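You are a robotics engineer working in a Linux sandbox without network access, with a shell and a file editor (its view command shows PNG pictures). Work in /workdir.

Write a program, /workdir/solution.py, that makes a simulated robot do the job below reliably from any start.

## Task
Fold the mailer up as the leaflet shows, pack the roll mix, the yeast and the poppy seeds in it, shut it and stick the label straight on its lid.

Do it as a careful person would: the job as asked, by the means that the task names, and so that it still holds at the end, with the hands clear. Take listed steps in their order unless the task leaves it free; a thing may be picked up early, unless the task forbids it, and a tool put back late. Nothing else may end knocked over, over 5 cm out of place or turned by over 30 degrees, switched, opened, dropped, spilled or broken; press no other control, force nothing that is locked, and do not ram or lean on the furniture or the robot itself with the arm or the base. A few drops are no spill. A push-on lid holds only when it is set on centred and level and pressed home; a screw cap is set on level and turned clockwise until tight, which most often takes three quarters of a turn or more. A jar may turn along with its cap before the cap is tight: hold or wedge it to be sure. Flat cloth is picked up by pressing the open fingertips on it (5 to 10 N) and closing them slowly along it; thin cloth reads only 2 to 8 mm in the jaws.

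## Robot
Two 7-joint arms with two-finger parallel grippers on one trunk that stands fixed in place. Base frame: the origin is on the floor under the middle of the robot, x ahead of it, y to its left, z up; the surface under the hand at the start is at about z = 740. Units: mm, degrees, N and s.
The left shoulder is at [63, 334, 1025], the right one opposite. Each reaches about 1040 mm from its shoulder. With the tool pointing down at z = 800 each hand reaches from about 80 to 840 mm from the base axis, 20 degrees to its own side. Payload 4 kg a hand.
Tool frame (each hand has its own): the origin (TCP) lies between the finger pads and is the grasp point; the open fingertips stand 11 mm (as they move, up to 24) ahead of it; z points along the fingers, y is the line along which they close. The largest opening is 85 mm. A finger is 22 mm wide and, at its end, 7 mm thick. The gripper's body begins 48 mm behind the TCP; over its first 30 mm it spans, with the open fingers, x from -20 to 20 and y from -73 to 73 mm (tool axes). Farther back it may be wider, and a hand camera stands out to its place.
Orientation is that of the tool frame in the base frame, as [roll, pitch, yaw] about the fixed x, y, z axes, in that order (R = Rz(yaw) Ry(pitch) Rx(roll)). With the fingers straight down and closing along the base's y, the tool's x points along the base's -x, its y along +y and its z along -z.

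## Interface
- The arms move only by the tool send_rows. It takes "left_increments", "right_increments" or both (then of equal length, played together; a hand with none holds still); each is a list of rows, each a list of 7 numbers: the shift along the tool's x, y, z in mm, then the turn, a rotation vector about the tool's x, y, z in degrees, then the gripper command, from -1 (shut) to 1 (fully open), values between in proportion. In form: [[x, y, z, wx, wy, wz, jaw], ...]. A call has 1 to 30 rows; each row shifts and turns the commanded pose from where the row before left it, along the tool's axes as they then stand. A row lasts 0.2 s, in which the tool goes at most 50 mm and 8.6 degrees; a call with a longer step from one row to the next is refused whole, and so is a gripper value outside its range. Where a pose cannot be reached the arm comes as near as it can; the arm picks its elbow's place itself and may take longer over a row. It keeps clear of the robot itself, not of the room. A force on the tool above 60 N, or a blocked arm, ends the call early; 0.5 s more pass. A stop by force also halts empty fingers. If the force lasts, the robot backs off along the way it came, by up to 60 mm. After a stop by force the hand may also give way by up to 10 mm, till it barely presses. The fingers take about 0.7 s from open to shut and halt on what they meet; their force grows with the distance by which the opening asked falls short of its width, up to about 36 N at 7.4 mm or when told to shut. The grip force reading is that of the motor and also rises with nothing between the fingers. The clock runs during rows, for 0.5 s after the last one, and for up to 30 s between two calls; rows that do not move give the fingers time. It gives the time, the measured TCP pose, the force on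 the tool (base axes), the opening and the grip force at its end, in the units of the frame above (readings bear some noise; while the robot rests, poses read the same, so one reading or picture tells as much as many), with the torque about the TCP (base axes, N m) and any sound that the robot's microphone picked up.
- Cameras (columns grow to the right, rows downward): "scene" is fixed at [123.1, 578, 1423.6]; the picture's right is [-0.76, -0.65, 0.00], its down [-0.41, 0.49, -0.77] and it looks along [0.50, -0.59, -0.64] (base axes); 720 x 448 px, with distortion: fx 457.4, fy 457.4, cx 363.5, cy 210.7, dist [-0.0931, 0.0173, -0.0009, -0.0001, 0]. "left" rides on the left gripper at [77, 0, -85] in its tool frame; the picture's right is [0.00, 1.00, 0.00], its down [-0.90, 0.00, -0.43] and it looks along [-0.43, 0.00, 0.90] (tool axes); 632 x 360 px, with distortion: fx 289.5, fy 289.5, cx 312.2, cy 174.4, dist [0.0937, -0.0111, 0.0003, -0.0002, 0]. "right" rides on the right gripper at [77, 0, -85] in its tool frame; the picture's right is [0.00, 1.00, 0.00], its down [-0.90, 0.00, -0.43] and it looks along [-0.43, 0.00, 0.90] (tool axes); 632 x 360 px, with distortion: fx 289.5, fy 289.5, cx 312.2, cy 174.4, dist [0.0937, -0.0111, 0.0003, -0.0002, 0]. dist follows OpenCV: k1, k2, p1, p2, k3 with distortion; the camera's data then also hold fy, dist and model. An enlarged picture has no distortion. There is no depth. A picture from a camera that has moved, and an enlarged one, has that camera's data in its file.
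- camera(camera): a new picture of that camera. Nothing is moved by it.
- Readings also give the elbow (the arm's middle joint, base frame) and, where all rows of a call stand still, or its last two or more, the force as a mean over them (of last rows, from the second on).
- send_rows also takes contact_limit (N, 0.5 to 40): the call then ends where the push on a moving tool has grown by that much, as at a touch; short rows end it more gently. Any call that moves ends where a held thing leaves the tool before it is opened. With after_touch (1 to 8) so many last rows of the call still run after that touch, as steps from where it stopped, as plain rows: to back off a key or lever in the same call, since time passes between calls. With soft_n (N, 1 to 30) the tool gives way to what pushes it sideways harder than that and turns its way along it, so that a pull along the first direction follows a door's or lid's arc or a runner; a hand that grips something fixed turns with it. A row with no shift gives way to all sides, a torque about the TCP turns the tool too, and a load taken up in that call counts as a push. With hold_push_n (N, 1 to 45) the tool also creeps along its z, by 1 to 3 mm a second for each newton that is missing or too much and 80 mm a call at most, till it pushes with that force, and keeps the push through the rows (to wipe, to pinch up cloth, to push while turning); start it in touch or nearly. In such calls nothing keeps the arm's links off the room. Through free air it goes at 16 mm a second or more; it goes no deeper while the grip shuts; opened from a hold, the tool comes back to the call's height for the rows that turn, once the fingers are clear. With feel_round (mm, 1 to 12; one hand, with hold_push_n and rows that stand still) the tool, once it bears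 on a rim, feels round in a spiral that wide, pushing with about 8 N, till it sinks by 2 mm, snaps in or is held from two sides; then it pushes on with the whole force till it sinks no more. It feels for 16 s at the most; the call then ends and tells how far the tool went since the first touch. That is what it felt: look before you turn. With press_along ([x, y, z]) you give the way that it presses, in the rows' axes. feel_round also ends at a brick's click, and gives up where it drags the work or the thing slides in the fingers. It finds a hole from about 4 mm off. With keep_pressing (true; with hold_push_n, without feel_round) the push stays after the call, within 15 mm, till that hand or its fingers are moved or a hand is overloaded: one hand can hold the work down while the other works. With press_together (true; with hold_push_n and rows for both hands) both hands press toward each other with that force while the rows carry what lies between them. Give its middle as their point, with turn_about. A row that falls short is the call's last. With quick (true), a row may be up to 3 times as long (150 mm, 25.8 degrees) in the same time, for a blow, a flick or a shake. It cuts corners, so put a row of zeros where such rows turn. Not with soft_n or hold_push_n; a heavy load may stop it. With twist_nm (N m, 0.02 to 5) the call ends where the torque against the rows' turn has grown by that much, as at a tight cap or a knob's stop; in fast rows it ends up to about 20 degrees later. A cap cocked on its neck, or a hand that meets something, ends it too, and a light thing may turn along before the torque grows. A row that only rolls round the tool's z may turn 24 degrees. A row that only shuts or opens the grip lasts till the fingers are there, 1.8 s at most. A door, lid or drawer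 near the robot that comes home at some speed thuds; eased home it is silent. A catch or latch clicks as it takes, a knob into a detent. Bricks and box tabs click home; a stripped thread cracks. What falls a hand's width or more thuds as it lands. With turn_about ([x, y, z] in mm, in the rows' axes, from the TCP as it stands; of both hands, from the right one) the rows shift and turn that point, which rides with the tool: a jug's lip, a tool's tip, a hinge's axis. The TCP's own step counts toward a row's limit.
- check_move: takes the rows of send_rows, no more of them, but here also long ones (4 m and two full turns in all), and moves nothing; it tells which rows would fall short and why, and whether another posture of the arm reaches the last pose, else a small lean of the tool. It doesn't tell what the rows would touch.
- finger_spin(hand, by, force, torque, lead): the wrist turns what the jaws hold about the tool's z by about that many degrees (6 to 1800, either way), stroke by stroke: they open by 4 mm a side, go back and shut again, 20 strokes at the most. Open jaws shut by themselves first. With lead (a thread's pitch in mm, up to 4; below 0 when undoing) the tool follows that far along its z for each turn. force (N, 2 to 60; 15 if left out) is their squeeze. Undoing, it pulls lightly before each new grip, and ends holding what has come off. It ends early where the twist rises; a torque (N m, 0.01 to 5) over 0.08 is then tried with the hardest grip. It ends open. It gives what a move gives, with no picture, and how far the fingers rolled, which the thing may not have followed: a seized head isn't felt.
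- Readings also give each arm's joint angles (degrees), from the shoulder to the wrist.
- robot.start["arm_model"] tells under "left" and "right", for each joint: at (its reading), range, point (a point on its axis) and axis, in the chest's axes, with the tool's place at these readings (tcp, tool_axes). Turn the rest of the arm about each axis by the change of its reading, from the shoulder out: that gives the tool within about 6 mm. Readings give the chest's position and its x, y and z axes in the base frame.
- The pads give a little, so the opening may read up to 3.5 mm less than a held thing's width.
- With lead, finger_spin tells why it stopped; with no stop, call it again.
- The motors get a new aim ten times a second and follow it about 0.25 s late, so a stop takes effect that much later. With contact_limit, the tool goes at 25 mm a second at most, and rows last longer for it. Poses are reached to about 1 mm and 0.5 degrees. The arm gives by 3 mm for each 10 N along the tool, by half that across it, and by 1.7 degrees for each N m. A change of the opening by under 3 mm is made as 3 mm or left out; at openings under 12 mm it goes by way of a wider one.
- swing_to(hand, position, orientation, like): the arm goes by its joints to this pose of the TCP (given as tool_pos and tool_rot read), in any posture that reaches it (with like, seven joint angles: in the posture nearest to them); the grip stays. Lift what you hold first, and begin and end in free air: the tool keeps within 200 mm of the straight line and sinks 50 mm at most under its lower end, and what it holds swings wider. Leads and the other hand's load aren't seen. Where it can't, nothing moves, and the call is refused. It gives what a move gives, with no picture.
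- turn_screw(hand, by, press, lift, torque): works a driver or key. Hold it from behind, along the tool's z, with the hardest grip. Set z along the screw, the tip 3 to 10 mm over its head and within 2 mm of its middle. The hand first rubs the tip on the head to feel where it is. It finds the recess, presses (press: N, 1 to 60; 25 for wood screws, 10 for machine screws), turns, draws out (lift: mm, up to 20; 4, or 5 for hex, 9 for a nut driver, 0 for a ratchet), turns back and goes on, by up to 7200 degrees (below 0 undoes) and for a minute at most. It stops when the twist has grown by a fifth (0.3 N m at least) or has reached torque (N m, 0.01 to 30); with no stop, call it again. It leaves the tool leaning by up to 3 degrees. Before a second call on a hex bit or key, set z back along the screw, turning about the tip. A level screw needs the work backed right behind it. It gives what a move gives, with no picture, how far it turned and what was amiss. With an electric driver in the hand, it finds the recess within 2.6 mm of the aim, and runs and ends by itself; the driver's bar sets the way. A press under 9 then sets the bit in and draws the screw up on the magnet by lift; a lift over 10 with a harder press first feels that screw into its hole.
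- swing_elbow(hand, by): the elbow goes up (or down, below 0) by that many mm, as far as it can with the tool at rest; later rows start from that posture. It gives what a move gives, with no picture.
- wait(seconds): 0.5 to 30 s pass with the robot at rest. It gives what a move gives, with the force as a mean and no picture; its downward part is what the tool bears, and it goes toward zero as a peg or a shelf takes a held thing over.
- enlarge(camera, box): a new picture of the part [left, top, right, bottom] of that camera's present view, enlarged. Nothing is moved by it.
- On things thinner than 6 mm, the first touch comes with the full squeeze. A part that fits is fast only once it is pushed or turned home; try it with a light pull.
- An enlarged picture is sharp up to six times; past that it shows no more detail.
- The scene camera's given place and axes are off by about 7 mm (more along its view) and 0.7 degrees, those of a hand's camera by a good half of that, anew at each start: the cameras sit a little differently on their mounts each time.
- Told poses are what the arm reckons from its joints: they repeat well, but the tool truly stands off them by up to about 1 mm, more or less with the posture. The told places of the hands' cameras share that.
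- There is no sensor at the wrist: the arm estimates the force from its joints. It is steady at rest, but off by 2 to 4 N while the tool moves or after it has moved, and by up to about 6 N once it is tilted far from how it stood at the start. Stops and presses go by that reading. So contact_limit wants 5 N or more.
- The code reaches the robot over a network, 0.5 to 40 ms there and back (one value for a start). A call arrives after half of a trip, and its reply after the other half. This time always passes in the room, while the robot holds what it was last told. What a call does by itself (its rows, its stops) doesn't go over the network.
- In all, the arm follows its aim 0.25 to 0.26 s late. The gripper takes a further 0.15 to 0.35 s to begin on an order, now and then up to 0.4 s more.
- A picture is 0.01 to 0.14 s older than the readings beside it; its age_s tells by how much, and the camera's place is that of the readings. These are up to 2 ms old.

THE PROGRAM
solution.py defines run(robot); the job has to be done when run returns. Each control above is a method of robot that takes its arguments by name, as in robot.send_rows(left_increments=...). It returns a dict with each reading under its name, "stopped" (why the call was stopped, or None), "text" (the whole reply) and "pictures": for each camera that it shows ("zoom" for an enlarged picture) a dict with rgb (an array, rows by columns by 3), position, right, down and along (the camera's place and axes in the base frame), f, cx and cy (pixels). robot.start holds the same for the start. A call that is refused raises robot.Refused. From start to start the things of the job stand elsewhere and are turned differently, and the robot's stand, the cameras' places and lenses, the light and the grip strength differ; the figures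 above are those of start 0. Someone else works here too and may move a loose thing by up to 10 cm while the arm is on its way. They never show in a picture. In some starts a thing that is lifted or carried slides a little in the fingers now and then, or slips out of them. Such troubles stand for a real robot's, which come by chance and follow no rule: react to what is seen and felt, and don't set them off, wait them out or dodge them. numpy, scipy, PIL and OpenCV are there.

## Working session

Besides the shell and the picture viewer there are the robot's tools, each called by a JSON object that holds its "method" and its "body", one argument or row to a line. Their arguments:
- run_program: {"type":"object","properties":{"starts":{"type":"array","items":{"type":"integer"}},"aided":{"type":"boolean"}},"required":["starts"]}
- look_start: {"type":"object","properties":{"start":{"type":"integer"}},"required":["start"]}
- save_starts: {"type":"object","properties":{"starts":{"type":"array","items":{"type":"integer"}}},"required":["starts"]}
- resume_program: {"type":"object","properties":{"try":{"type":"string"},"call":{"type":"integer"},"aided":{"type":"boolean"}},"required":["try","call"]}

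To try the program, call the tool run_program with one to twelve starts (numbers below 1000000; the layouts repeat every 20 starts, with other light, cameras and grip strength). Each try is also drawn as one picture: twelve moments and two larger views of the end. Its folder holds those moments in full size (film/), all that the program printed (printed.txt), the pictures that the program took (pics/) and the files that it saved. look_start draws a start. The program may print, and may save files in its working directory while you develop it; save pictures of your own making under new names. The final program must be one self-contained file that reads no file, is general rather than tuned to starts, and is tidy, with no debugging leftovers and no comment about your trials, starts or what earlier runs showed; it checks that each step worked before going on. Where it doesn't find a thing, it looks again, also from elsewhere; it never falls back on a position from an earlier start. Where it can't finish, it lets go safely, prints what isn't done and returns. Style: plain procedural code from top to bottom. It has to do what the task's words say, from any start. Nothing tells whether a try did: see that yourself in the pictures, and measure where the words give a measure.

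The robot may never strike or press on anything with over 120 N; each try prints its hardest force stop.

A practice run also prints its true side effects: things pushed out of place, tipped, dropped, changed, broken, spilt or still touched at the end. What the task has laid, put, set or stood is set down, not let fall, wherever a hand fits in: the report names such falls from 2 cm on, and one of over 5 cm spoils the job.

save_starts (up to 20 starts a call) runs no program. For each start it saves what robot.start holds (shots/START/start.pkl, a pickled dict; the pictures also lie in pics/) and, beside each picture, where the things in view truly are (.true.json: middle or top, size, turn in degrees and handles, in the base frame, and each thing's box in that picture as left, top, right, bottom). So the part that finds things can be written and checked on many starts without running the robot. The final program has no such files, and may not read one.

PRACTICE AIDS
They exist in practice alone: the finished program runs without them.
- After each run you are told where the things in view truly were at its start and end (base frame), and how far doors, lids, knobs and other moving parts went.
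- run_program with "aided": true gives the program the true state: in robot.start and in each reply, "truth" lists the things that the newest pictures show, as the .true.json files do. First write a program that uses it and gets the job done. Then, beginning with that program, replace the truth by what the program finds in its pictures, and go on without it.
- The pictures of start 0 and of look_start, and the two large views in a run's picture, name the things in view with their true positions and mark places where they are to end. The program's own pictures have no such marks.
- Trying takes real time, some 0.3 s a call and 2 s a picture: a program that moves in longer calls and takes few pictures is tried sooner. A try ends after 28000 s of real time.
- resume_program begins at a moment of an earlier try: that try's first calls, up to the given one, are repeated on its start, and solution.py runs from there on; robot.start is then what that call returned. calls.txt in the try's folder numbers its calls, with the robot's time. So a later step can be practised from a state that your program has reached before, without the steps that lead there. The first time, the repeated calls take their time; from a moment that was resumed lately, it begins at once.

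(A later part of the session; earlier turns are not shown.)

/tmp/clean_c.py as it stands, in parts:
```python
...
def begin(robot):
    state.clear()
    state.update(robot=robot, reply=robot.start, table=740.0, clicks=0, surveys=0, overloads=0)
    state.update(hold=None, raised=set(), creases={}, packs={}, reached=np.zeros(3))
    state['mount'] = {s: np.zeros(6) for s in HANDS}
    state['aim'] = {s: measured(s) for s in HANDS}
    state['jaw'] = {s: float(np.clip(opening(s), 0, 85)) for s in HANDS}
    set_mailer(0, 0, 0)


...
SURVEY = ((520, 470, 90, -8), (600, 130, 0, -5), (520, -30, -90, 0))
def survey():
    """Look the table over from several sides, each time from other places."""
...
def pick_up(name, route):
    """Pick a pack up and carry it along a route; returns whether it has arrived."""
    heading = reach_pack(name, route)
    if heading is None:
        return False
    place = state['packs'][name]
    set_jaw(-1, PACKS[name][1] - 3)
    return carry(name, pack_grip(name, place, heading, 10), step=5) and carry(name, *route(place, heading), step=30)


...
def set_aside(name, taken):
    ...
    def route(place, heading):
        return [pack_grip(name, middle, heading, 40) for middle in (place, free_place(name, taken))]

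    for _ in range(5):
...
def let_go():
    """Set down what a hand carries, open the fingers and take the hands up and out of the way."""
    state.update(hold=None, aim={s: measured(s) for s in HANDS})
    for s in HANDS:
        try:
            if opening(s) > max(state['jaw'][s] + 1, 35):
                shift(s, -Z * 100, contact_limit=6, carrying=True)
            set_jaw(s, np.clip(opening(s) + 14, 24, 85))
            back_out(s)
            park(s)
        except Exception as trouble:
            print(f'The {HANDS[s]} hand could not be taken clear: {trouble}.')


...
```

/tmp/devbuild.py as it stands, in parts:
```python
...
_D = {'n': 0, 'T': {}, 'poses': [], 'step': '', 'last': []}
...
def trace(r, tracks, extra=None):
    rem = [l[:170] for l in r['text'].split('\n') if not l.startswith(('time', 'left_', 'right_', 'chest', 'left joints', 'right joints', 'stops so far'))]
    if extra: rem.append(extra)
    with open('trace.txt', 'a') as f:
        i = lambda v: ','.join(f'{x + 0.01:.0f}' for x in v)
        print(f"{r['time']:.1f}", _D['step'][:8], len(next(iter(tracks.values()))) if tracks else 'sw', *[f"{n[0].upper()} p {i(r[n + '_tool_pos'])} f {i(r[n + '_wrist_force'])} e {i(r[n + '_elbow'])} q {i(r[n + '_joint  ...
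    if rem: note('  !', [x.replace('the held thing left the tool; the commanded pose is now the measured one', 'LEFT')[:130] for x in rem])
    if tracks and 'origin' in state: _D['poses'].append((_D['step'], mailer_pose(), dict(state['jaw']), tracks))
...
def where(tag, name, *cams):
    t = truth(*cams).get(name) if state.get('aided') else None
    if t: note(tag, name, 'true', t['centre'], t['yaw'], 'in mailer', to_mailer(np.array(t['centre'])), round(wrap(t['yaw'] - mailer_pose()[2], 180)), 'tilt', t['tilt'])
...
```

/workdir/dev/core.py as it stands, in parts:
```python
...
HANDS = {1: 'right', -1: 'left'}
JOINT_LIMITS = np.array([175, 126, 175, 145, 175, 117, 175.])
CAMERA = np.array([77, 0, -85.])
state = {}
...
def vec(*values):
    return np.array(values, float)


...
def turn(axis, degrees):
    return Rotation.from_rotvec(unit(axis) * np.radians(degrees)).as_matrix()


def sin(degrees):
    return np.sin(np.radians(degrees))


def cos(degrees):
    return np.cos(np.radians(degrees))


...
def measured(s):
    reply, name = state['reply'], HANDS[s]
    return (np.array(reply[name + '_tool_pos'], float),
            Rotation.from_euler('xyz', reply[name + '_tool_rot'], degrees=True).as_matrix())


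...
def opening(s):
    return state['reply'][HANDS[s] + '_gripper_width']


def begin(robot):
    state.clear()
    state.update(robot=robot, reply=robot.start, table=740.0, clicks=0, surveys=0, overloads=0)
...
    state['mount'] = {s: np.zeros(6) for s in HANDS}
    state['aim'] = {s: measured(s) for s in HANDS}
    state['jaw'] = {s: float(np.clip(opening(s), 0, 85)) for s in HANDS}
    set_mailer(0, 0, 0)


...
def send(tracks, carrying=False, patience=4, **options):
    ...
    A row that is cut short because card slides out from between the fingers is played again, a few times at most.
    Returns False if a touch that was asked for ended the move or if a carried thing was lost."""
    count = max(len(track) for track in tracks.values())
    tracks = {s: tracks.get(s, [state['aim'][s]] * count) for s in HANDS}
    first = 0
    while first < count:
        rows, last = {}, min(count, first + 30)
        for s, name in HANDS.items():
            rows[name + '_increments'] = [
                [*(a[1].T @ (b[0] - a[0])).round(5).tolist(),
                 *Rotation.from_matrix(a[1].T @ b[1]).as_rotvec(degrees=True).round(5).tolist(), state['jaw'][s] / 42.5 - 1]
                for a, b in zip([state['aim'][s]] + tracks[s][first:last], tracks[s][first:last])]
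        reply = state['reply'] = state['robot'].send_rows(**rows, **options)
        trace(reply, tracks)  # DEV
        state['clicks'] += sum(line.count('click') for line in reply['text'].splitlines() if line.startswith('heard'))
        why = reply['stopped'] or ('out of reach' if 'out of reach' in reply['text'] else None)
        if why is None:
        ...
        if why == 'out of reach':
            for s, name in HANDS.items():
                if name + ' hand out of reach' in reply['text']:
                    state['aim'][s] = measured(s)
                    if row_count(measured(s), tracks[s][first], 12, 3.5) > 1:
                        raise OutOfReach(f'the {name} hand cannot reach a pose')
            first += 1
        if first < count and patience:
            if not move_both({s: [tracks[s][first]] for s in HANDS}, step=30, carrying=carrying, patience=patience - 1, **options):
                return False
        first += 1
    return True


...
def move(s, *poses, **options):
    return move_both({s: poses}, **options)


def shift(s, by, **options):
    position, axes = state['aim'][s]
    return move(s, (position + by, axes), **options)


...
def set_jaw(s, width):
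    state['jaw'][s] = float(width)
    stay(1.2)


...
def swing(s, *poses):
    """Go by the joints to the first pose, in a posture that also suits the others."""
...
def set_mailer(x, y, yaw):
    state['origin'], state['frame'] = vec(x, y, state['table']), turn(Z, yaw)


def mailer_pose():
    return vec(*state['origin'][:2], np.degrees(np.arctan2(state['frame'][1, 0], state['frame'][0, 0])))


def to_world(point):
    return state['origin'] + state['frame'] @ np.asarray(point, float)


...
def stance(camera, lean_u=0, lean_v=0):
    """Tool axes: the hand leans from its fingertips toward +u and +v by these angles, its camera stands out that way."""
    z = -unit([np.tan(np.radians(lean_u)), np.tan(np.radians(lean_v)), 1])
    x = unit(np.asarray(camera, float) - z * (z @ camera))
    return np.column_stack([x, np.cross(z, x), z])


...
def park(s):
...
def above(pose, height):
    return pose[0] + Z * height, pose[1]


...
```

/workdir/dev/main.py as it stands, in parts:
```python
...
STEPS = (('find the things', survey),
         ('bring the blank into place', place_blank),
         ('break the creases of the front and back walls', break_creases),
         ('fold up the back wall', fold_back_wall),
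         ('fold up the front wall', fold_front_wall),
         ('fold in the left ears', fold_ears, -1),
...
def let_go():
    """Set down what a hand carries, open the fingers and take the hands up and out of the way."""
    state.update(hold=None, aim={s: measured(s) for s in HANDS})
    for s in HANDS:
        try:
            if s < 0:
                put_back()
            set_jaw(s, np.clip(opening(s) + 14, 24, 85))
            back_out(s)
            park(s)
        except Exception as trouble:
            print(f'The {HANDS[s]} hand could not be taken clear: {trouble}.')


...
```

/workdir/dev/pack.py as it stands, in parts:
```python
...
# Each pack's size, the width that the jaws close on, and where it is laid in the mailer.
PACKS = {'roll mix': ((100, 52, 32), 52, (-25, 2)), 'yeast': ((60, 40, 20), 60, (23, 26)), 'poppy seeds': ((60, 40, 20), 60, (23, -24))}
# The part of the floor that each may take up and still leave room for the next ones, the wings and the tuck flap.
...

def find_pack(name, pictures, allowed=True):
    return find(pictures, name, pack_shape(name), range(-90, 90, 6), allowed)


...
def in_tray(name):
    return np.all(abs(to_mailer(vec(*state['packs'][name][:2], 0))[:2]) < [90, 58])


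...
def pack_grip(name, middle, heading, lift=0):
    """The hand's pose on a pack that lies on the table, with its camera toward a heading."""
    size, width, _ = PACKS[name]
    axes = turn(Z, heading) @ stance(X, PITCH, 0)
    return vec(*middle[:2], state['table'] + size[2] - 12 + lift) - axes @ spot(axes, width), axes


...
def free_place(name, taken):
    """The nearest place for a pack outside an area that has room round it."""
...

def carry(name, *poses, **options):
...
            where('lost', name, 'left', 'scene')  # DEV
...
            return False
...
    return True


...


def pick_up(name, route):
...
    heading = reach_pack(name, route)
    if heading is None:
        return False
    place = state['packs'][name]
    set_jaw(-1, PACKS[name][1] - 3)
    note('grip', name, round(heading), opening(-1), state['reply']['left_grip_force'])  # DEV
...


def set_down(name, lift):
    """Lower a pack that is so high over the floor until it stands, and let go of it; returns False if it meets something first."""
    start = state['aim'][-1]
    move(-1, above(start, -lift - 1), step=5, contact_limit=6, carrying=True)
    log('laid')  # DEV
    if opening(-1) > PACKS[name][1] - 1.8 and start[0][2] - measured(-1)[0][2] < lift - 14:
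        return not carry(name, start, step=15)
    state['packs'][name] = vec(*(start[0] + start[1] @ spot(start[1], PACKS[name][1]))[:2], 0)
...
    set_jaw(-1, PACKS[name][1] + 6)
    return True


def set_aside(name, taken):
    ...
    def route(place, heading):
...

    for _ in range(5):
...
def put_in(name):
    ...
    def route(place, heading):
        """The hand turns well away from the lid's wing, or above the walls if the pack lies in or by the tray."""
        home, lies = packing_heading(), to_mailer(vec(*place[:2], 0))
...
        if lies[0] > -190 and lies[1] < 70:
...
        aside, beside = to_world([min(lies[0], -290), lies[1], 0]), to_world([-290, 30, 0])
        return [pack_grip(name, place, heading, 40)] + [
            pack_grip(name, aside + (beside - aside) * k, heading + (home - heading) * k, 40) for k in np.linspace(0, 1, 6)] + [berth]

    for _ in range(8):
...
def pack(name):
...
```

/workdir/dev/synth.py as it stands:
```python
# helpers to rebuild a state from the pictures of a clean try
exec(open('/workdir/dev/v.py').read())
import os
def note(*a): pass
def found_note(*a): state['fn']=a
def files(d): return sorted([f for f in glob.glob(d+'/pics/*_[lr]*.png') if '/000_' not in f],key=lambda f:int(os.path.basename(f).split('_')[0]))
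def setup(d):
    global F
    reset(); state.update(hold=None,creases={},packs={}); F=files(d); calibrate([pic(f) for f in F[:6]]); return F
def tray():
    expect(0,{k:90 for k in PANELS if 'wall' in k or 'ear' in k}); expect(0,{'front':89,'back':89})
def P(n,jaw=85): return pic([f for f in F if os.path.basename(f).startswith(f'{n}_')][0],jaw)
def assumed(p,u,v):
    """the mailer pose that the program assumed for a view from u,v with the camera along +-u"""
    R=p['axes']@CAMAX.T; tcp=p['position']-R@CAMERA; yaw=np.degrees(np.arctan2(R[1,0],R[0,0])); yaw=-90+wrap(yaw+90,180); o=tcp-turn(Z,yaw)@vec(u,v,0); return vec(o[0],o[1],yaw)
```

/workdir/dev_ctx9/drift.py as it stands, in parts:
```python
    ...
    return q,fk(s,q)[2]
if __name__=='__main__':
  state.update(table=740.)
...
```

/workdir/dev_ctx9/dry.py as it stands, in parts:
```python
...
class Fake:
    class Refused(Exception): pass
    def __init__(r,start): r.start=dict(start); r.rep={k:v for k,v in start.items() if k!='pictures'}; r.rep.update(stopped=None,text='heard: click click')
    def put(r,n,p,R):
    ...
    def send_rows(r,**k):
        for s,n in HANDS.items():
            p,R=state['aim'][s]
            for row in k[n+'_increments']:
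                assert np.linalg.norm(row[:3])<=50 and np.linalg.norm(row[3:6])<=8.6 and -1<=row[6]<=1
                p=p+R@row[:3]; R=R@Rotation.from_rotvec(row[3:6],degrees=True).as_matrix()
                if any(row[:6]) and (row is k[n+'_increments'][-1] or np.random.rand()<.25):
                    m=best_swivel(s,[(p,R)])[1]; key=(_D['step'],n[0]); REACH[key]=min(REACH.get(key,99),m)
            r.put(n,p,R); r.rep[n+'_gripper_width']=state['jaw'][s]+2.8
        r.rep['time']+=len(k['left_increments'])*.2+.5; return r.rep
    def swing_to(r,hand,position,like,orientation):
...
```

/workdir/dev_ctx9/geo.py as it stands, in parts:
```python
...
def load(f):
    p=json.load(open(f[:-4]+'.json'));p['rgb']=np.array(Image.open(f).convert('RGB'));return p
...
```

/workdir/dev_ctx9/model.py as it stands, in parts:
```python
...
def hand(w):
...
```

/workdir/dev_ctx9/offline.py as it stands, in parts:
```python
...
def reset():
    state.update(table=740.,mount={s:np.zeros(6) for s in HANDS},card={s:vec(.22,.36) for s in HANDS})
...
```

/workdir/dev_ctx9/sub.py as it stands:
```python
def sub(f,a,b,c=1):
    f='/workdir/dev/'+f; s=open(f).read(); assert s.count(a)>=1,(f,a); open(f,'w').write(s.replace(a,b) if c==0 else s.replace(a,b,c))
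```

```bash
cd /workdir/dev; cp /tmp/clean_c.py ../solution.py 2>/dev/null || cp final_c.py ../solution.py; cat > /tmp/ed.py <<'E'
from sub import sub
sub('pack.py','''def carry(name, *poses, **options):
    """Move with a pack in the fingers; if it slips out, note where, and return False."""
    if move(-1, *poses, carrying=True, **options) and opening(-1) > PACKS[name][1] - 1.8:
        return True
    where('lost', name, 'left', 'scene')  # DEV
    state['packs'][name] = vec(*measured(-1)[0][:2], 0)
    return False


def pick_up(name, route):
    """Pick a pack up and carry it along a route; returns whether it has arrived."""
''','''def carry(name, *poses, **options):
    """Move with a pack in the fingers, noting the way; if it slips out, note where, and return False."""
    for pose in poses:
        if not (move(-1, pose, carrying=True, **options) and opening(-1) > PACKS[name][1] - 1.8):
            where('lost', name, 'left', 'scene')  # DEV
            state['packs'][name], state['trail'] = vec(*measured(-1)[0][:2], 0), []
            return False
        state['trail'].append(pose)
    return True


def put_back():
    """Take a pack that is still in the fingers back the way it came and set it down where it lay."""
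    trail, state['trail'] = state['trail'], []
    if len(trail) > 1 and move(-1, *trail[:0:-1], step=30, carrying=True):
        move(-1, above(trail[0], -1), step=5, contact_limit=6, carrying=True)


def pick_up(name, route):
    """Pick a pack up and carry it along a route, short of its last pose, where it is to be set down; returns whether it has arrived."""
''')
sub('pack.py','''    return carry(name, pack_grip(name, place, heading, 10), step=5) and carry(name, *route(place, heading), step=30)
''','''    state['trail'] = [state['aim'][-1]]
    return carry(name, pack_grip(name, place, heading, 10), step=5) and carry(name, *route(place, heading)[:-1], step=30)
''')
sub('pack.py','''    set_jaw(-1, PACKS[name][1] + 6)
''','''    state['trail'] = []
    set_jaw(-1, PACKS[name][1] + 6)
''')
sub('pack.py','''        return [pack_grip(name, middle, heading, 40) for middle in (place, free_place(name, taken))]
''','''        target = free_place(name, taken)
        return [pack_grip(name, middle, heading, lift) for middle, lift in ((place, 40), (target, 40), (target, 0))]
''')
sub('pack.py','''        if lies[0] > -190 and lies[1] < 70:
            return [pack_grip(name, place, heading, 74), pack_grip(name, to_world([min(lies[0], u), v, 0]), home, 74)]
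''','''        berth = pack_grip(name, to_world([u, v, 0]), home, 3)
        if lies[0] > -190 and lies[1] < 70:
            return [pack_grip(name, place, heading, 74), pack_grip(name, to_world([min(lies[0], u), v, 0]), home, 74), berth]
''')
sub('pack.py','''heading + (home - heading) * k, 40) for k in np.linspace(0, 1, 6)]
''','''heading + (home - heading) * k, 40) for k in np.linspace(0, 1, 6)] + [berth]
''')
sub('core.py',"creases={}, packs={}, reached=np.zeros(3))","creases={}, packs={}, reached=np.zeros(3), trail=[])")
sub('main.py','''            if opening(s) > max(state['jaw'][s] + 1, 35):
                shift(s, -Z * 100, contact_limit=6, carrying=True)
''','''            if s < 0:
                put_back()
''')
E
PYTHONPATH=. python3 /tmp/ed.py; cat layouts.py; cat > mc.py <<'E'
# Monte Carlo of joint limits: fake robot with min-norm joint drift. usage: mc.py first last [steps]   (needs /tmp/devbuild.py)
import sys,os,pickle,glob,json,warnings; os.chdir('/tmp')
exec(open('/tmp/devbuild.py').read())
def Rz(a): c,s=np.cos(a),np.sin(a); return np.array([[c,-s,0],[s,c,0],[0,0,1.]])
def Ry(a): c,s=np.cos(a),np.sin(a); return np.array([[c,0,s],[0,1.,0],[-s,0,c]])
def fk(s,q):
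    sg=np.array([s,1,-s,1,-s,1,-s]); a=np.radians(q*sg); F=np.eye(3); p=vec(60,-330*s,1025); ax=[];pt=[]
    for i,L in enumerate((420.8,314.3,309.5)):
        ax.append(F[:,2]*sg[2*i]);pt.append(p); F=F@Rz(a[2*i]); ax.append(F[:,1]);pt.append(p); F=F@Ry(a[2*i+1]); p=p+L*F[:,2]
        if i==0: el=p
    ax.append(F[:,2]*sg[6]);pt.append(p); F=F@Rz(a[6]+np.pi); ax=np.array(ax)
    return p,F,el,np.hstack([np.cross(ax,p-np.array(pt))/1000,ax]).T
def step_to(s,q,p1,R1):
    for _ in range(12):
        p,F,el,J=fk(s,q); e=np.r_[(p1-p)/1000,cv2.Rodrigues(R1@F.T)[0][:,0]]
        if abs(e[:3]).max()<.001 and abs(e[3:]).max()<.004: return q,el,True
        d=J.T@np.linalg.solve(J@J.T+1e-6*np.eye(6),e); q=q+np.degrees(d*min(1,.1/abs(d).max()))
    return q,el,abs(e[:3]).max()<.008
class Fake:
    class Refused(Exception): pass
    def __init__(r,start):
        r.start=dict(start); r.rep={k:v for k,v in start.items() if k!='pictures'}; r.rep.update(stopped=None,text='heard: click click')
        r.q={s:np.array(start[n+'_joint angles'],float) for s,n in HANDS.items()}
    def put(r,s,p,R):
        n=HANDS[s]; r.rep=dict(r.rep); r.rep[n+'_tool_pos']=p; r.rep[n+'_tool_rot']=Rotation.from_matrix(R).as_euler('xyz',degrees=True)
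        r.rep[n+'_elbow']=fk(s,r.q[s])[2]; r.rep[n+'_joint angles']=r.q[s].copy()
    def send_rows(r,**k):
        for s,n in HANDS.items():
            p,R=state['aim'][s]
            for row in k[n+'_increments']:
                assert np.linalg.norm(row[:3])<=50 and np.linalg.norm(row[3:6])<=8.6 and -1<=row[6]<=1
                if not any(row[:6]): continue
                p=p+R@row[:3]; R=R@cv2.Rodrigues(np.radians(row[3:6]))[0]
                r.q[s],el,ok=step_to(s,r.q[s],p,R); m=JOINT_LIMITS-abs(r.q[s]); j=m.argmin()
                if not ok: m[j]=-99
                fr=sys._getframe(1)
                while fr.f_code.co_name in ('send','move_both','move','shift','carry'): fr=fr.f_back
                key=(_D['step'],n[0],fr.f_code.co_name)
                if m[j]<REACH.get(key,(4,))[0]: REACH[key]=(int(round(m[j])),'j%d'%(j+1) if ok else 'far')
                if el[2]<900: REACH[key+('elbow',)]=(min(int(el[2]-900),REACH.get(key+('elbow',),(0,))[0]),'el')
            r.put(s,p,R); r.rep[n+'_gripper_width']=state['jaw'][s]+2.8
        r.rep['time']+=len(k['left_increments'])*.2+.5; return r.rep
    def swing_to(r,hand,position,like,orientation):
        s=1 if hand=='right' else -1; r.q[s]=np.array(like); m=(JOINT_LIMITS-abs(r.q[s]))
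        if m.min()<0: REACH[(_D['step'],hand[0],'swing')]=(int(m.min()),'j%d'%(m.argmin()+1))
        r.put(s,np.array(position),Rotation.from_euler('xyz',orientation,degrees=True).as_matrix()); r.rep['time']+=6; return r.rep
    def swing_elbow(r,hand,by):
        s=1 if hand=='right' else -1; q=r.q[s]; z0=fk(s,q)[2][2]; p,R=state['aim'][s]
        for _ in range(80):
            _,_,el,J=fk(s,q); v=np.linalg.svd(J)[2][-1]*2; z=[fk(s,q+v*k)[2][2] for k in (1,-1)]
            if el[2]>z0+by or max(z)<=el[2]: break
            q=step_to(s,q+v*(1 if z[0]>z[1] else -1),p,R)[0]
        r.q[s]=q; r.put(s,p,R); return r.rep
def layout(n):
    T={}
    for f in glob.glob(f'/workdir/shots/{n}/*.true.json')+glob.glob(f'/workdir/shots/{n}/pics/*.true.json'):
        d=json.load(open(f)); T.update({t['name']:t for t in (d if isinstance(d,list) else d['things'])})
    return T
def go(seed):
    global photograph,look,press_down,push,log,where,note,find_pack,find_label,REACH,hanging_label,label_on_lid,agreement,trace,place_blank
    rng=np.random.default_rng(seed); REACH={}; n=seed%20; W=pickle.load(open('/tmp/worlds.pkl','rb'))[n]
    begin(Fake(W['start'])); _D['poses']=[]
    out=[]; note=lambda *a: out.append(a[0]); log=where=photograph=trace=lambda *a,**k:None; look=lambda *a:True; press_down=lambda *a:None; push=lambda s:vec(9,9,-9)
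    hanging_label=lambda c: vec(0,0,0); label_on_lid=lambda: vec(22,2,0) if 'heading' in out else None
    agreement=lambda p,n,sol: -np.linalg.norm(sol[0,[0,2]].mean(0)[:2]-state['packs'][n][:2])
    find_pack=lambda name,*a: vec(*state['packs'][name][:2],mailer_pose()[2]+90*(name=='roll mix')) if in_tray(name) else state['packs'][name]
    find_label=lambda *a: state['feeder']
    _D['step']='0'
    for s,places in ((1,SURVEY[:1]),(-1,SURVEY[::-1]),(1,SURVEY[1:])):
        for ahead,o,heading,lean in places:
            axes=turn(Z,-s*heading)@stance(X,lean,0); swing(s,(vec(ahead,-s*o,1190)-axes@CAMERA,axes))
    park(1); set_mailer(*W['mailer']); state.update(edge=W['edge'],bare=W['bare'],feeder=W['feeder'])
    state['packs']={k:v+(rng.uniform(-1,1,3)*[25,25,90] if seed>=20 else 0) for k,v in W['packs'].items()}
    for i,(_,f,*args) in enumerate(STEPS):
        if i<1: continue
        _D['step']=str(i)
        try: f(*args)
        except Exception as e: REACH[(str(i),'EXC',repr(e)[:60])]=(-99,'')
        if i==2 and seed>=20: set_mailer(*(mailer_pose()+[rng.uniform(-3,14),rng.uniform(-8,8),rng.uniform(-5,5)]))
        if i==9 and seed>=20: set_mailer(*(mailer_pose()+[rng.uniform(-3,6),rng.uniform(-6,6),rng.uniform(-3,3)])); M=mailer_pose()
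        if i==9: M=mailer_pose()
        if i==16 and seed>=20: set_mailer(*(mailer_pose()+[0,0,rng.uniform(-10,3)]))
    print(seed,M.round(),{' '.join(k):v for k,v in REACH.items() if v[0]<2},flush=True)
if __name__=='__main__':
    a,b=int(sys.argv[1]),int(sys.argv[2]); cv2.setNumThreads(1)
    pid=os.fork()
    for seed in range(a+(pid==0),b,2): go(seed)
    if pid: os.waitpid(pid,0)
E
cat > worlds.py <<'E'
# the survey's findings for each of the 20 layouts, from the pictures of clean tries
exec(open('/workdir/dev/synth.py').read())
W={}
for d in sorted(glob.glob('/workdir/runs/06[678]_start*')):
    n=int(d.split('start')[-1])%20
    if n in W: continue
    reset(); state.update(hold=None,creases={},packs={},surveys=0); pics=[pic(f) for f in files(d)[:6]]; it=iter(pics)
    photograph=lambda s: next(it); swing=park=seek_pack=lambda *a:None; survey()
    S=pickle.load(open(f'/workdir/shots/{1000+n}/start.pkl','rb')); S.pop('pictures')
    W[n]=dict(start=S,mailer=mailer_pose(),**{k:state[k] for k in ('edge','bare','feeder','packs')}); print(n,W[n]['mailer'],W[n]['edge'],W[n]['feeder'],[v is None for v in state['packs'].values()],flush=True)
pickle.dump(W,open('/tmp/worlds.pkl','wb')); print(len(W))
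E
cat > devbuild.sh <<'E'
#!/bin/sh
cd /workdir/dev; (cat core.py devtools.py; echo "STOP=RESUME=None"; cat see.py place.py fold.py pack.py shut.py label.py main.py) > /tmp/devbuild.py
E
chmod +x devbuild.sh; ./devbuild.sh; time python3 worlds.py
```

```text
import json,glob
LAY={}
for s in range(20):
    T={}
    for f in glob.glob(f'/workdir/shots/{s}/**/*.true.json',recursive=True):
        d=json.load(open(f))
        for t in (d if isinstance(d,list) else d.get('things',d)): T[t['name']]=t
    LAY[s]=T
1 [ 401.8  103.4 -103.9] 210.0 [ 534.  -233.4  -78.4] [False, False, False]
3 [431.   57.8 -78.4] 314.0 [ 651.5 -225.4 -121.9] [False, False, False]
4 [ 376.    88.4 -101. ] 202.0 [ 434.1 -354.8  -78.3] [False, False, False]
7 [ 509.  -124.4  -95.2] 310.0 [ 567.5 -450.5  -54.9] [False, False, False]
8 [540.4  51.1 141.6] 262.0 [ 473.7 -326.1  -91. ] [False, False, False]
9 [ 368.9    3.9 -107.2] 262.0 [ 444.1 -318.6  -74.1] [False, False, False]
10 [357.8 -98.6 -70.9] 166.0 [ 549.5 -365.9  -72.6] [False, False, False]
12 [ 371.8  236.7 -105.6] 262.0 [ 504.8 -226.8  -63.5] [False, False, False]
0 [495.9  42.1 -87.8] 358.0 [ 694.7 -220.2 -123.5] [False, False, False]
2 [368.7 -79.3 -85. ] 262.0 [ 631.3 -336.   -73.5] [False, False, False]
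5 [ 397.2   62.8 -115.9] 266.0 [ 474.8 -299.5  -87.3] [False, False, False]
6 [413.4  19.  -68. ] 262.0 [ 506.8 -281.7 -106.1] [False, False, False]
11 [ 477.3   65.7 -103.4] 310.0 [ 509.8 -204.5  -94. ] [False, False, False]
13 [517.1  38.2 -89.1] 310.0 [ 632.9 -194.8  -65.4] [False, False, False]
14 [ 513.4 -156.3   18.4] 262.0 [ 449.  -391.4 -106.4] [False, False, False]
15 [ 540.9   15.  -128.4] 314.0 [ 643.8 -306.   -70.5] [False, False, False]
16 [467.1  -2.8 -58. ] 262.0 [ 633.4 -314.8  -64.5] [False, False, False]
17 [ 517.4  135.7 -119.5] 362.0 [ 745.1 -302.8 -102.6] [False, False, False]
18 [526.5  23.8 -51.7] 310.0 [ 508.6 -294.9 -110.7] [False, False, False]
19 [469.  -36.5 -70.6] 314.0 [ 655.2 -350.3  -62.3] [False, False, False]
20
real	0m32.695s
user	0m32.623s
sys	0m0.799s
```

```bash
cd /workdir && ls dev && wc -l dev/*.py solution.py && cat dev/mc.py && cat dev/devbuild.sh
```

```text
colours.py
core.py
devbuild.sh
devtools.py
drift.py
dry.py
dry2.py
e1.py
e1_full.py
elbow.py
ends.py
final.sh
final_a.py
final_b.py
final_c.py
fold.py
geo.py
grip.py
head.py
label.py
layouts.py
lib0.py
main.py
mc.py
mk.sh
model.py
mont.py
offline.py
pack.py
place.py
see.py
shut.py
sub.py
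synth.py
top.py
undef.py
unused.py
v.py
worlds.py
    30 dev/colours.py
   326 dev/core.py
    94 dev/devtools.py
    33 dev/drift.py
    51 dev/dry.py
    48 dev/dry2.py
     6 dev/e1.py
     6 dev/e1_full.py
    10 dev/elbow.py
    14 dev/ends.py
  1660 dev/final_a.py
  1668 dev/final_b.py
  1668 dev/final_c.py
   302 dev/fold.py
    37 dev/geo.py
    23 dev/grip.py
     5 dev/head.py
   169 dev/label.py
     8 dev/layouts.py
   122 dev/lib0.py
    66 dev/main.py
    88 dev/mc.py
    73 dev/model.py
    12 dev/mont.py
    38 dev/offline.py
   244 dev/pack.py
   121 dev/place.py
   395 dev/see.py
   101 dev/shut.py
     2 dev/sub.py
    15 dev/synth.py
    19 dev/top.py
    11 dev/undef.py
    13 dev/unused.py
     7 dev/v.py
    11 dev/worlds.py
  1668 solution.py
  9164 total
# Monte Carlo of joint limits: fake robot with min-norm joint drift. usage: mc.py first last [steps]   (needs /tmp/devbuild.py)
import sys,os,pickle,glob,json,warnings; os.chdir('/tmp')
exec(open('/tmp/devbuild.py').read())
def Rz(a): c,s=np.cos(a),np.sin(a); return np.array([[c,-s,0],[s,c,0],[0,0,1.]])
def Ry(a): c,s=np.cos(a),np.sin(a); return np.array([[c,0,s],[0,1.,0],[-s,0,c]])
def fk(s,q):
    sg=np.array([s,1,-s,1,-s,1,-s]); a=np.radians(q*sg); F=np.eye(3); p=vec(60,-330*s,1025); ax=[];pt=[]
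    for i,L in enumerate((420.8,314.3,309.5)):
        ax.append(F[:,2]*sg[2*i]);pt.append(p); F=F@Rz(a[2*i]); ax.append(F[:,1]);pt.append(p); F=F@Ry(a[2*i+1]); p=p+L*F[:,2]
        if i==0: el=p
    ax.append(F[:,2]*sg[6]);pt.append(p); F=F@Rz(a[6]+np.pi); ax=np.array(ax)
    return p,F,el,np.hstack([np.cross(ax,p-np.array(pt))/1000,ax]).T
def step_to(s,q,p1,R1):
    for _ in range(12):
        p,F,el,J=fk(s,q); e=np.r_[(p1-p)/1000,cv2.Rodrigues(R1@F.T)[0][:,0]]
        if abs(e[:3]).max()<.001 and abs(e[3:]).max()<.004: return q,el,True
        d=J.T@np.linalg.solve(J@J.T+1e-6*np.eye(6),e); q=q+np.degrees(d*min(1,.1/abs(d).max()))
    return q,el,abs(e[:3]).max()<.008
class Fake:
    class Refused(Exception): pass
    def __init__(r,start):
        r.start=dict(start); r.rep={k:v for k,v in start.items() if k!='pictures'}; r.rep.update(stopped=None,text='heard: click click')
        r.q={s:np.array(start[n+'_joint angles'],float) for s,n in HANDS.items()}
    def put(r,s,p,R):
        n=HANDS[s]; r.rep=dict(r.rep); r.rep[n+'_tool_pos']=p; r.rep[n+'_tool_rot']=Rotation.from_matrix(R).as_euler('xyz',degrees=True)
        r.rep[n+'_elbow']=fk(s,r.q[s])[2]; r.rep[n+'_joint angles']=r.q[s].copy()
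    def send_rows(r,**k):
        for s,n in HANDS.items():
            p,R=state['aim'][s]
            for row in k[n+'_increments']:
                assert np.linalg.norm(row[:3])<=50 and np.linalg.norm(row[3:6])<=8.6 and -1<=row[6]<=1
                if not any(row[:6]): continue
                p=p+R@row[:3]; R=R@cv2.Rodrigues(np.radians(row[3:6]))[0]
                r.q[s],el,ok=step_to(s,r.q[s],p,R); m=JOINT_LIMITS-abs(r.q[s]); j=m.argmin()
                if not ok: m[j]=-99
                fr=sys._getframe(1)
                while fr.f_code.co_name in ('send','move_both','move','shift','carry'): fr=fr.f_back
                key=(_D['step'],n[0],fr.f_code.co_name)
                if m[j]<REACH.get(key,(4,))[0]: REACH[key]=(int(round(m[j])),'j%d'%(j+1) if ok else 'far')
                if el[2]<900: REACH[key+('elbow',)]=(min(int(el[2]-900),REACH.get(key+('elbow',),(0,))[0]),'el')
            r.put(s,p,R); r.rep[n+'_gripper_width']=state['jaw'][s]+2.8
        r.rep['time']+=len(k['left_increments'])*.2+.5; return r.rep
    def swing_to(r,hand,position,like,orientation):
        s=1 if hand=='right' else -1; r.q[s]=np.array(like); m=(JOINT_LIMITS-abs(r.q[s]))
        if m.min()<0: REACH[(_D['step'],hand[0],'swing')]=(int(m.min()),'j%d'%(m.argmin()+1))
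        r.put(s,np.array(position),Rotation.from_euler('xyz',orientation,degrees=True).as_matrix()); r.rep['time']+=6; return r.rep
    def swing_elbow(r,hand,by):
        s=1 if hand=='right' else -1; q=r.q[s]; z0=fk(s,q)[2][2]; p,R=state['aim'][s]
        for _ in range(80):
            _,_,el,J=fk(s,q); v=np.linalg.svd(J)[2][-1]*2; z=[fk(s,q+v*k)[2][2] for k in (1,-1)]
            if el[2]>z0+by or max(z)<=el[2]: break
            q=step_to(s,q+v*(1 if z[0]>z[1] else -1),p,R)[0]
        r.q[s]=q; r.put(s,p,R); return r.rep
def layout(n):
    T={}
    for f in glob.glob(f'/workdir/shots/{n}/*.true.json')+glob.glob(f'/workdir/shots/{n}/pics/*.true.json'):
        d=json.load(open(f)); T.update({t['name']:t for t in (d if isinstance(d,list) else d['things'])})
    return T
def go(seed):
    global photograph,look,press_down,push,log,where,note,find_pack,find_label,REACH,hanging_label,label_on_lid,agreement,trace,place_blank
    rng=np.random.default_rng(seed); REACH={}; n=seed%20; W=pickle.load(open('/tmp/worlds.pkl','rb'))[n]
    begin(Fake(W['start'])); _D['poses']=[]
    out=[]; note=lambda *a: out.append(a[0]); log=where=photograph=trace=lambda *a,**k:None; look=lambda *a:True; press_down=lambda *a:None; push=lambda s:vec(9,9,-9)
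    hanging_label=lambda c: vec(0,0,0); label_on_lid=lambda: vec(22,2,0) if 'heading' in out else None
    agreement=lambda p,n,sol: -np.linalg.norm(sol[0,[0,2]].mean(0)[:2]-state['packs'][n][:2])
    find_pack=lambda name,*a: vec(*state['packs'][name][:2],mailer_pose()[2]+90*(name=='roll mix')) if in_tray(name) else state['packs'][name]
    find_label=lambda *a: state['feeder']
    _D['step']='0'
    for s,places in ((1,SURVEY[:1]),(-1,SURVEY[::-1]),(1,SURVEY[1:])):
        for ahead,o,heading,lean in places:
            axes=turn(Z,-s*heading)@stance(X,lean,0); swing(s,(vec(ahead,-s*o,1190)-axes@CAMERA,axes))
    park(1); set_mailer(*W['mailer']); state.update(edge=W['edge'],bare=W['bare'],feeder=W['feeder'])
    state['packs']={k:v+(rng.uniform(-1,1,3)*[25,25,90] if seed>=20 else 0) for k,v in W['packs'].items()}
    for i,(_,f,*args) in enumerate(STEPS):
        if i<1: continue
        _D['step']=str(i)
        try: f(*args)
        except Exception as e: REACH[(str(i),'EXC',repr(e)[:60])]=(-99,'')
        if i==2 and seed>=20: set_mailer(*(mailer_pose()+[rng.uniform(-3,14),rng.uniform(-8,8),rng.uniform(-5,5)]))
        if i==9 and seed>=20: set_mailer(*(mailer_pose()+[rng.uniform(-3,6),rng.uniform(-6,6),rng.uniform(-3,3)])); M=mailer_pose()
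        if i==9: M=mailer_pose()
        if i==16 and seed>=20: set_mailer(*(mailer_pose()+[0,0,rng.uniform(-10,3)]))
    print(seed,M.round(),{' '.join(k):v for k,v in REACH.items() if v[0]<2},flush=True)
if __name__=='__main__':
    a,b=int(sys.argv[1]),int(sys.argv[2]); cv2.setNumThreads(1)
    pid=os.fork()
    for seed in range(a+(pid==0),b,2): go(seed)
    if pid: os.waitpid(pid,0)
#!/bin/sh
cd /workdir/dev; (cat core.py devtools.py; echo "STOP=RESUME=None"; cat see.py place.py fold.py pack.py shut.py label.py main.py) > /tmp/devbuild.py
```

```bash
cd /workdir && cat dev/head.py dev/core.py
```

```text
"""Fold a mailer from its flat blank, pack it, shut it and stick the label on its lid.

The hand cameras find everything: a model of the mailer's panels is fitted to their pictures before and after each step.
A hand, like the side of the mailer that it works on, is named by s: 1 for the right and -1 for the left.
"""
import re

import numpy as np
import cv2
from scipy.optimize import least_squares
from scipy.spatial.transform import Rotation

X, Y, Z = np.eye(3)
HANDS = {1: 'right', -1: 'left'}
JOINT_LIMITS = np.array([175, 126, 175, 145, 175, 117, 175.])
CAMERA = np.array([77, 0, -85.])
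state = {}


class Failed(Exception):
    """A step did not work."""


class OutOfReach(Failed):
    """An arm's joints came to their ends."""


def check(condition, trouble):
    if not condition:
        raise Failed(trouble)


def vec(*values):
    return np.array(values, float)


def unit(v):
    v = np.asarray(v, float)
    return v / np.linalg.norm(v)


def turn(axis, degrees):
    return Rotation.from_rotvec(unit(axis) * np.radians(degrees)).as_matrix()


def sin(degrees):
    return np.sin(np.radians(degrees))


def cos(degrees):
    return np.cos(np.radians(degrees))


def wrap(degrees, period=360):
    return (degrees + period / 2) % period - period / 2


# ---------------------------------------------------------------- the arms

def measured(s):
    reply, name = state['reply'], HANDS[s]
    return (np.array(reply[name + '_tool_pos'], float),
            Rotation.from_euler('xyz', reply[name + '_tool_rot'], degrees=True).as_matrix())


def force(s):
    return np.array(state['reply'][HANDS[s] + '_wrist_force'], float)


def opening(s):
    return state['reply'][HANDS[s] + '_gripper_width']


def begin(robot):
    state.clear()
    state.update(robot=robot, reply=robot.start, table=740.0, clicks=0, surveys=0, overloads=0)
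    state.update(hold=None, raised=set(), creases={}, packs={}, reached=np.zeros(3), trail=[])
    state['mount'] = {s: np.zeros(6) for s in HANDS}
    state['aim'] = {s: measured(s) for s in HANDS}
    state['jaw'] = {s: float(np.clip(opening(s), 0, 85)) for s in HANDS}
    set_mailer(0, 0, 0)


def tip_length(width):
    """How far the fingertips stand ahead of the tool's origin at an opening."""
    return np.sqrt(57.5 ** 2 - (width / 2 - 5.5) ** 2) - 33.2


def blend(a, b, k):
    swing = Rotation.from_matrix(a[1].T @ b[1]).as_rotvec()
    return a[0] + (b[0] - a[0]) * k, a[1] @ Rotation.from_rotvec(swing * k).as_matrix()


def row_count(a, b, step, angle):
    swing = np.degrees(Rotation.from_matrix(a[1].T @ b[1]).magnitude())
    return int(np.ceil(max(1, np.linalg.norm(b[0] - a[0]) / step, swing / angle) - 1e-6))


def send(tracks, carrying=False, patience=4, **options):
    """Play one pose per row. A hand without a track gets rows that stand still, so that it keeps its push.

    A row that is cut short because card slides out from between the fingers is played again, a few times at most.
    Returns False if a touch that was asked for ended the move or if a carried thing was lost."""
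    count = max(len(track) for track in tracks.values())
    tracks = {s: tracks.get(s, [state['aim'][s]] * count) for s in HANDS}
    first = 0
    while first < count:
        rows, last = {}, min(count, first + 30)
        for s, name in HANDS.items():
            rows[name + '_increments'] = [
                [*(a[1].T @ (b[0] - a[0])).round(5).tolist(),
                 *Rotation.from_matrix(a[1].T @ b[1]).as_rotvec(degrees=True).round(5).tolist(), state['jaw'][s] / 42.5 - 1]
                for a, b in zip([state['aim'][s]] + tracks[s][first:last], tracks[s][first:last])]
        reply = state['reply'] = state['robot'].send_rows(**rows, **options)
        trace(reply, tracks)  # DEV
        state['clicks'] += sum(line.count('click') for line in reply['text'].splitlines() if line.startswith('heard'))
        why = reply['stopped'] or ('out of reach' if 'out of reach' in reply['text'] else None)
        if why is None:
            state['aim'].update({s: tracks[s][last - 1] for s in HANDS})
            first = last
            continue
        for s in HANDS:
            if np.linalg.norm(force(s)) < 15 or 'limit' in why:
                state['aim'][s] = measured(s)
        if 'as much as was asked' in why or ('left the tool' in why and carrying):
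            return False
        state['overloads'] += 'limit' in why
        check('left the tool' in why or why == 'out of reach', 'an arm was stopped: ' + why)
        first = min(count - 1, first + int(re.search(r'row (\d+)', reply['stopped'] or reply['text']).group(1)) - 1)
        if why == 'out of reach':
            for s, name in HANDS.items():
                if name + ' hand out of reach' in reply['text']:
                    state['aim'][s] = measured(s)
                    if row_count(measured(s), tracks[s][first], 12, 3.5) > 1:
                        raise OutOfReach(f'the {name} hand cannot reach a pose')
            first += 1
        if first < count and patience:
            if not move_both({s: [tracks[s][first]] for s in HANDS}, step=30, carrying=carrying, patience=patience - 1, **options):
                return False
        first += 1
    return True


def move_both(ways, step=40, angle=8, **options):
    """Take each hand through its list of poses; the lists are equally long and played together."""
    tracks = {s: [] for s in ways}
    for i in range(len(next(iter(ways.values())))):
        starts = {s: ways[s][i - 1] if i else state['aim'][s] for s in ways}
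        count = max(row_count(starts[s], ways[s][i], step, angle) for s in ways)
        for s in ways:
            tracks[s] += [blend(starts[s], ways[s][i], (k + 1) / count) for k in range(count)]
    return send(tracks, **options)


def move(s, *poses, **options):
    return move_both({s: poses}, **options)


def shift(s, by, **options):
    position, axes = state['aim'][s]
    return move(s, (position + by, axes), **options)


def stay(seconds):
    return send({1: [state['aim'][1]] * max(1, round(seconds / 0.2))})


def set_jaw(s, width):
    state['jaw'][s] = float(width)
    stay(1.2)


def posture(s, pose, swivel):
    """Joint angles for a tool pose with the elbow swung outward by so many degrees, or None."""
    position, axes = pose
    shoulder = vec(60, -330 * s, 1025)
    wrist = position - 309.5 * axes[:, 2]
    span = np.linalg.norm(wrist - shoulder)
    if not 235 < span < 730:
        return None
    line = (wrist - shoulder) / span
    along = (420.8 ** 2 - 314.3 ** 2 + span ** 2) / (2 * span)
    elbow = shoulder + along * line + np.sqrt(420.8 ** 2 - along ** 2) * (turn(line, s * swivel) @ unit(Z - line * line[2]))
    frame, angles = np.eye(3), []
    for link in (elbow - shoulder, wrist - elbow, axes[:, 2]):
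        x, y, z = frame.T @ unit(link)
        about_z, about_y = np.degrees(np.arctan2(y, x)), np.degrees(np.arccos(np.clip(z, -1, 1)))
        frame = frame @ turn(Z, about_z) @ turn(Y, about_y)
        angles += [about_z, about_y]
    x, y, _ = -frame.T @ axes[:, 0]
    return vec(*angles, np.degrees(np.arctan2(y, x))) * [s, 1, -s, 1, -s, 1, -s]


def best_swivel(s, poses):
    """The elbow's place that keeps the joints farthest from their ends through these poses, and that margin."""
    best = (-np.inf, 20, -180)
    for swivel in range(-20, 71, 10):
        joints = [posture(s, pose, swivel) for pose in poses]
        if any(q is None for q in joints):
            continue
        margin = (JOINT_LIMITS - np.abs(np.unwrap(joints, period=360, axis=0))).min()
        best = max(best, (min(margin, 20) - 0.2 * abs(swivel - 20), swivel, margin))
    return best[1:]


def in_reach(s, pose):
    """The pose, drawn toward the shoulder if the arm is too short for it."""
    position, axes = pose
    span = position - 309.5 * axes[:, 2] - vec(60, -330 * s, 1025)
    level = np.hypot(*span[:2])
    return position - span * [1, 1, 0] * max(0, 1 - np.sqrt(700 ** 2 - span[2] ** 2) / level), axes


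def swing(s, *poses):
    """Go by the joints to the first pose, in a posture that also suits the others."""
    position, axes = poses[0]
    like = posture(s, poses[0], best_swivel(s, poses)[0])
    check(like is not None, 'a pose is out of reach')
    state['reply'] = state['robot'].swing_to(
        hand=HANDS[s], position=position.tolist(), like=like.tolist(),
        orientation=Rotation.from_matrix(axes).as_euler('xyz', degrees=True).tolist())
    trace(state['reply'], None, f'swing {s} {best_swivel(s, poses)}' if best_swivel(s, poses)[1] < 8 else None)  # DEV
    state['aim'][s] = poses[0]


def raise_elbow(s, height):
    """An elbow sinks while a level hand rolls; lift it to a height over the table."""
    lacking = state['table'] + height - state['reply'][HANDS[s] + '_elbow'][2]
    if lacking > 20:
        state['reply'] = state['robot'].swing_elbow(hand=HANDS[s], by=float(lacking))
        trace(state['reply'], None)  # DEV


# ---------------------------------------------------------------- poses in the mailer's frame
# u points to the mailer's right, v to its back (the lid), z up; the origin is on the table under the base's middle.

def set_mailer(x, y, yaw):
    state['origin'], state['frame'] = vec(x, y, state['table']), turn(Z, yaw)


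def mailer_pose():
    return vec(*state['origin'][:2], np.degrees(np.arctan2(state['frame'][1, 0], state['frame'][0, 0])))


def to_world(point):
    return state['origin'] + state['frame'] @ np.asarray(point, float)


def to_mailer(point):
    return state['frame'].T @ (point - state['origin'])


def stance(camera, lean_u=0, lean_v=0):
    """Tool axes: the hand leans from its fingertips toward +u and +v by these angles, its camera stands out that way."""
    z = -unit([np.tan(np.radians(lean_u)), np.tan(np.radians(lean_v)), 1])
    x = unit(np.asarray(camera, float) - z * (z @ camera))
    return np.column_stack([x, np.cross(z, x), z])


def spot(axes, width=0, lead=None, pad=None):
    """A point of the fingertips in the tool's frame: their middle, the middle of the outer edge that leads
    in a direction, or the end of the pad that faces a direction."""
    point = vec(0, 0, tip_length(width))
    if lead is not None:
        x, y, _ = axes.T @ np.asarray(lead, float)
        point += [11 * np.sign(x), 0, 0] if abs(x) > abs(y) else [0, (7 + width / 2) * np.sign(y), 0]
    if pad is not None:
        point[1] -= width / 2 * np.sign(axes[:, 1] @ pad)
    return point


def at(point, axes, width=0, **which):
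    world = state['frame'] @ axes
    return to_world(point) - world @ spot(axes, width, **which), world


def tip(s, width=0, **which):
    position, axes = measured(s)
    return to_mailer(position + axes @ spot(state['frame'].T @ axes, width, **which))


def park_pose(s, axes):
    return vec(400, np.clip(state['origin'][1] - s * 330, -520, 520), state['table'] + 290), upright(axes)


def park(s):
    position, axes = state['aim'][s]
    rest = park_pose(s, axes)
    try:
        move(s, (vec(*position[:2], max(position[2], state['table'] + 210)), axes), rest)
    except OutOfReach:
        swing(s, rest)


def upright(axes):
    """The tool's axes when it points straight down with its camera toward the same side."""
    return stance(axes[:, 0] * [1, 1, 0])


def move_in_frame(s, by, **options):
    return shift(s, state['frame'] @ np.asarray(by, float), **options)


def above(pose, height):
    return pose[0] + Z * height, pose[1]


def press_down(newtons, *hands):
    """Press the fingertips, which stand just over the work, straight down on it."""
    stay(0.4)
    free = {s: force(s) for s in hands}
    inward = {s: unit((vec(60, -330 * s, 0) - state['aim'][s][0]) * [1, 1, 0]) for s in hands}
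    steps = {s: -Z * (4 + newtons / 6) + inward[s] * newtons / 20 for s in hands}
    for _ in range(7):
        move_both({s: [(state['aim'][s][0] + steps[s], state['aim'][s][1])] for s in hands}, step=5)
        loads = {s: force(s) - free[s] for s in hands}
        if all(abs(newtons - load[2]) < 3 and np.hypot(*load[:2]) < 3 for load in loads.values()):
            return
        for s, load in loads.items():
            depth = np.clip((newtons - load[2]) / 2.2, -8, 9)
            steps[s] = -Z * depth + inward[s] * depth * 0.3 + load * [0.25, 0.25, 0]


def rise(height, *hands):
    """Take hands straight up until their fingertips are this far over the table."""
    ways = {}
    for s in hands:
        position, axes = measured(s)[0], state['aim'][s][1]
        lacking = state['table'] + height - (position + axes @ spot(axes, state['jaw'][s]))[2]
        ways[s] = [(position + Z * min(5, max(lacking, 0)), axes), (position + Z * max(lacking, 0), axes)]
    move_both(ways, step=30)
```

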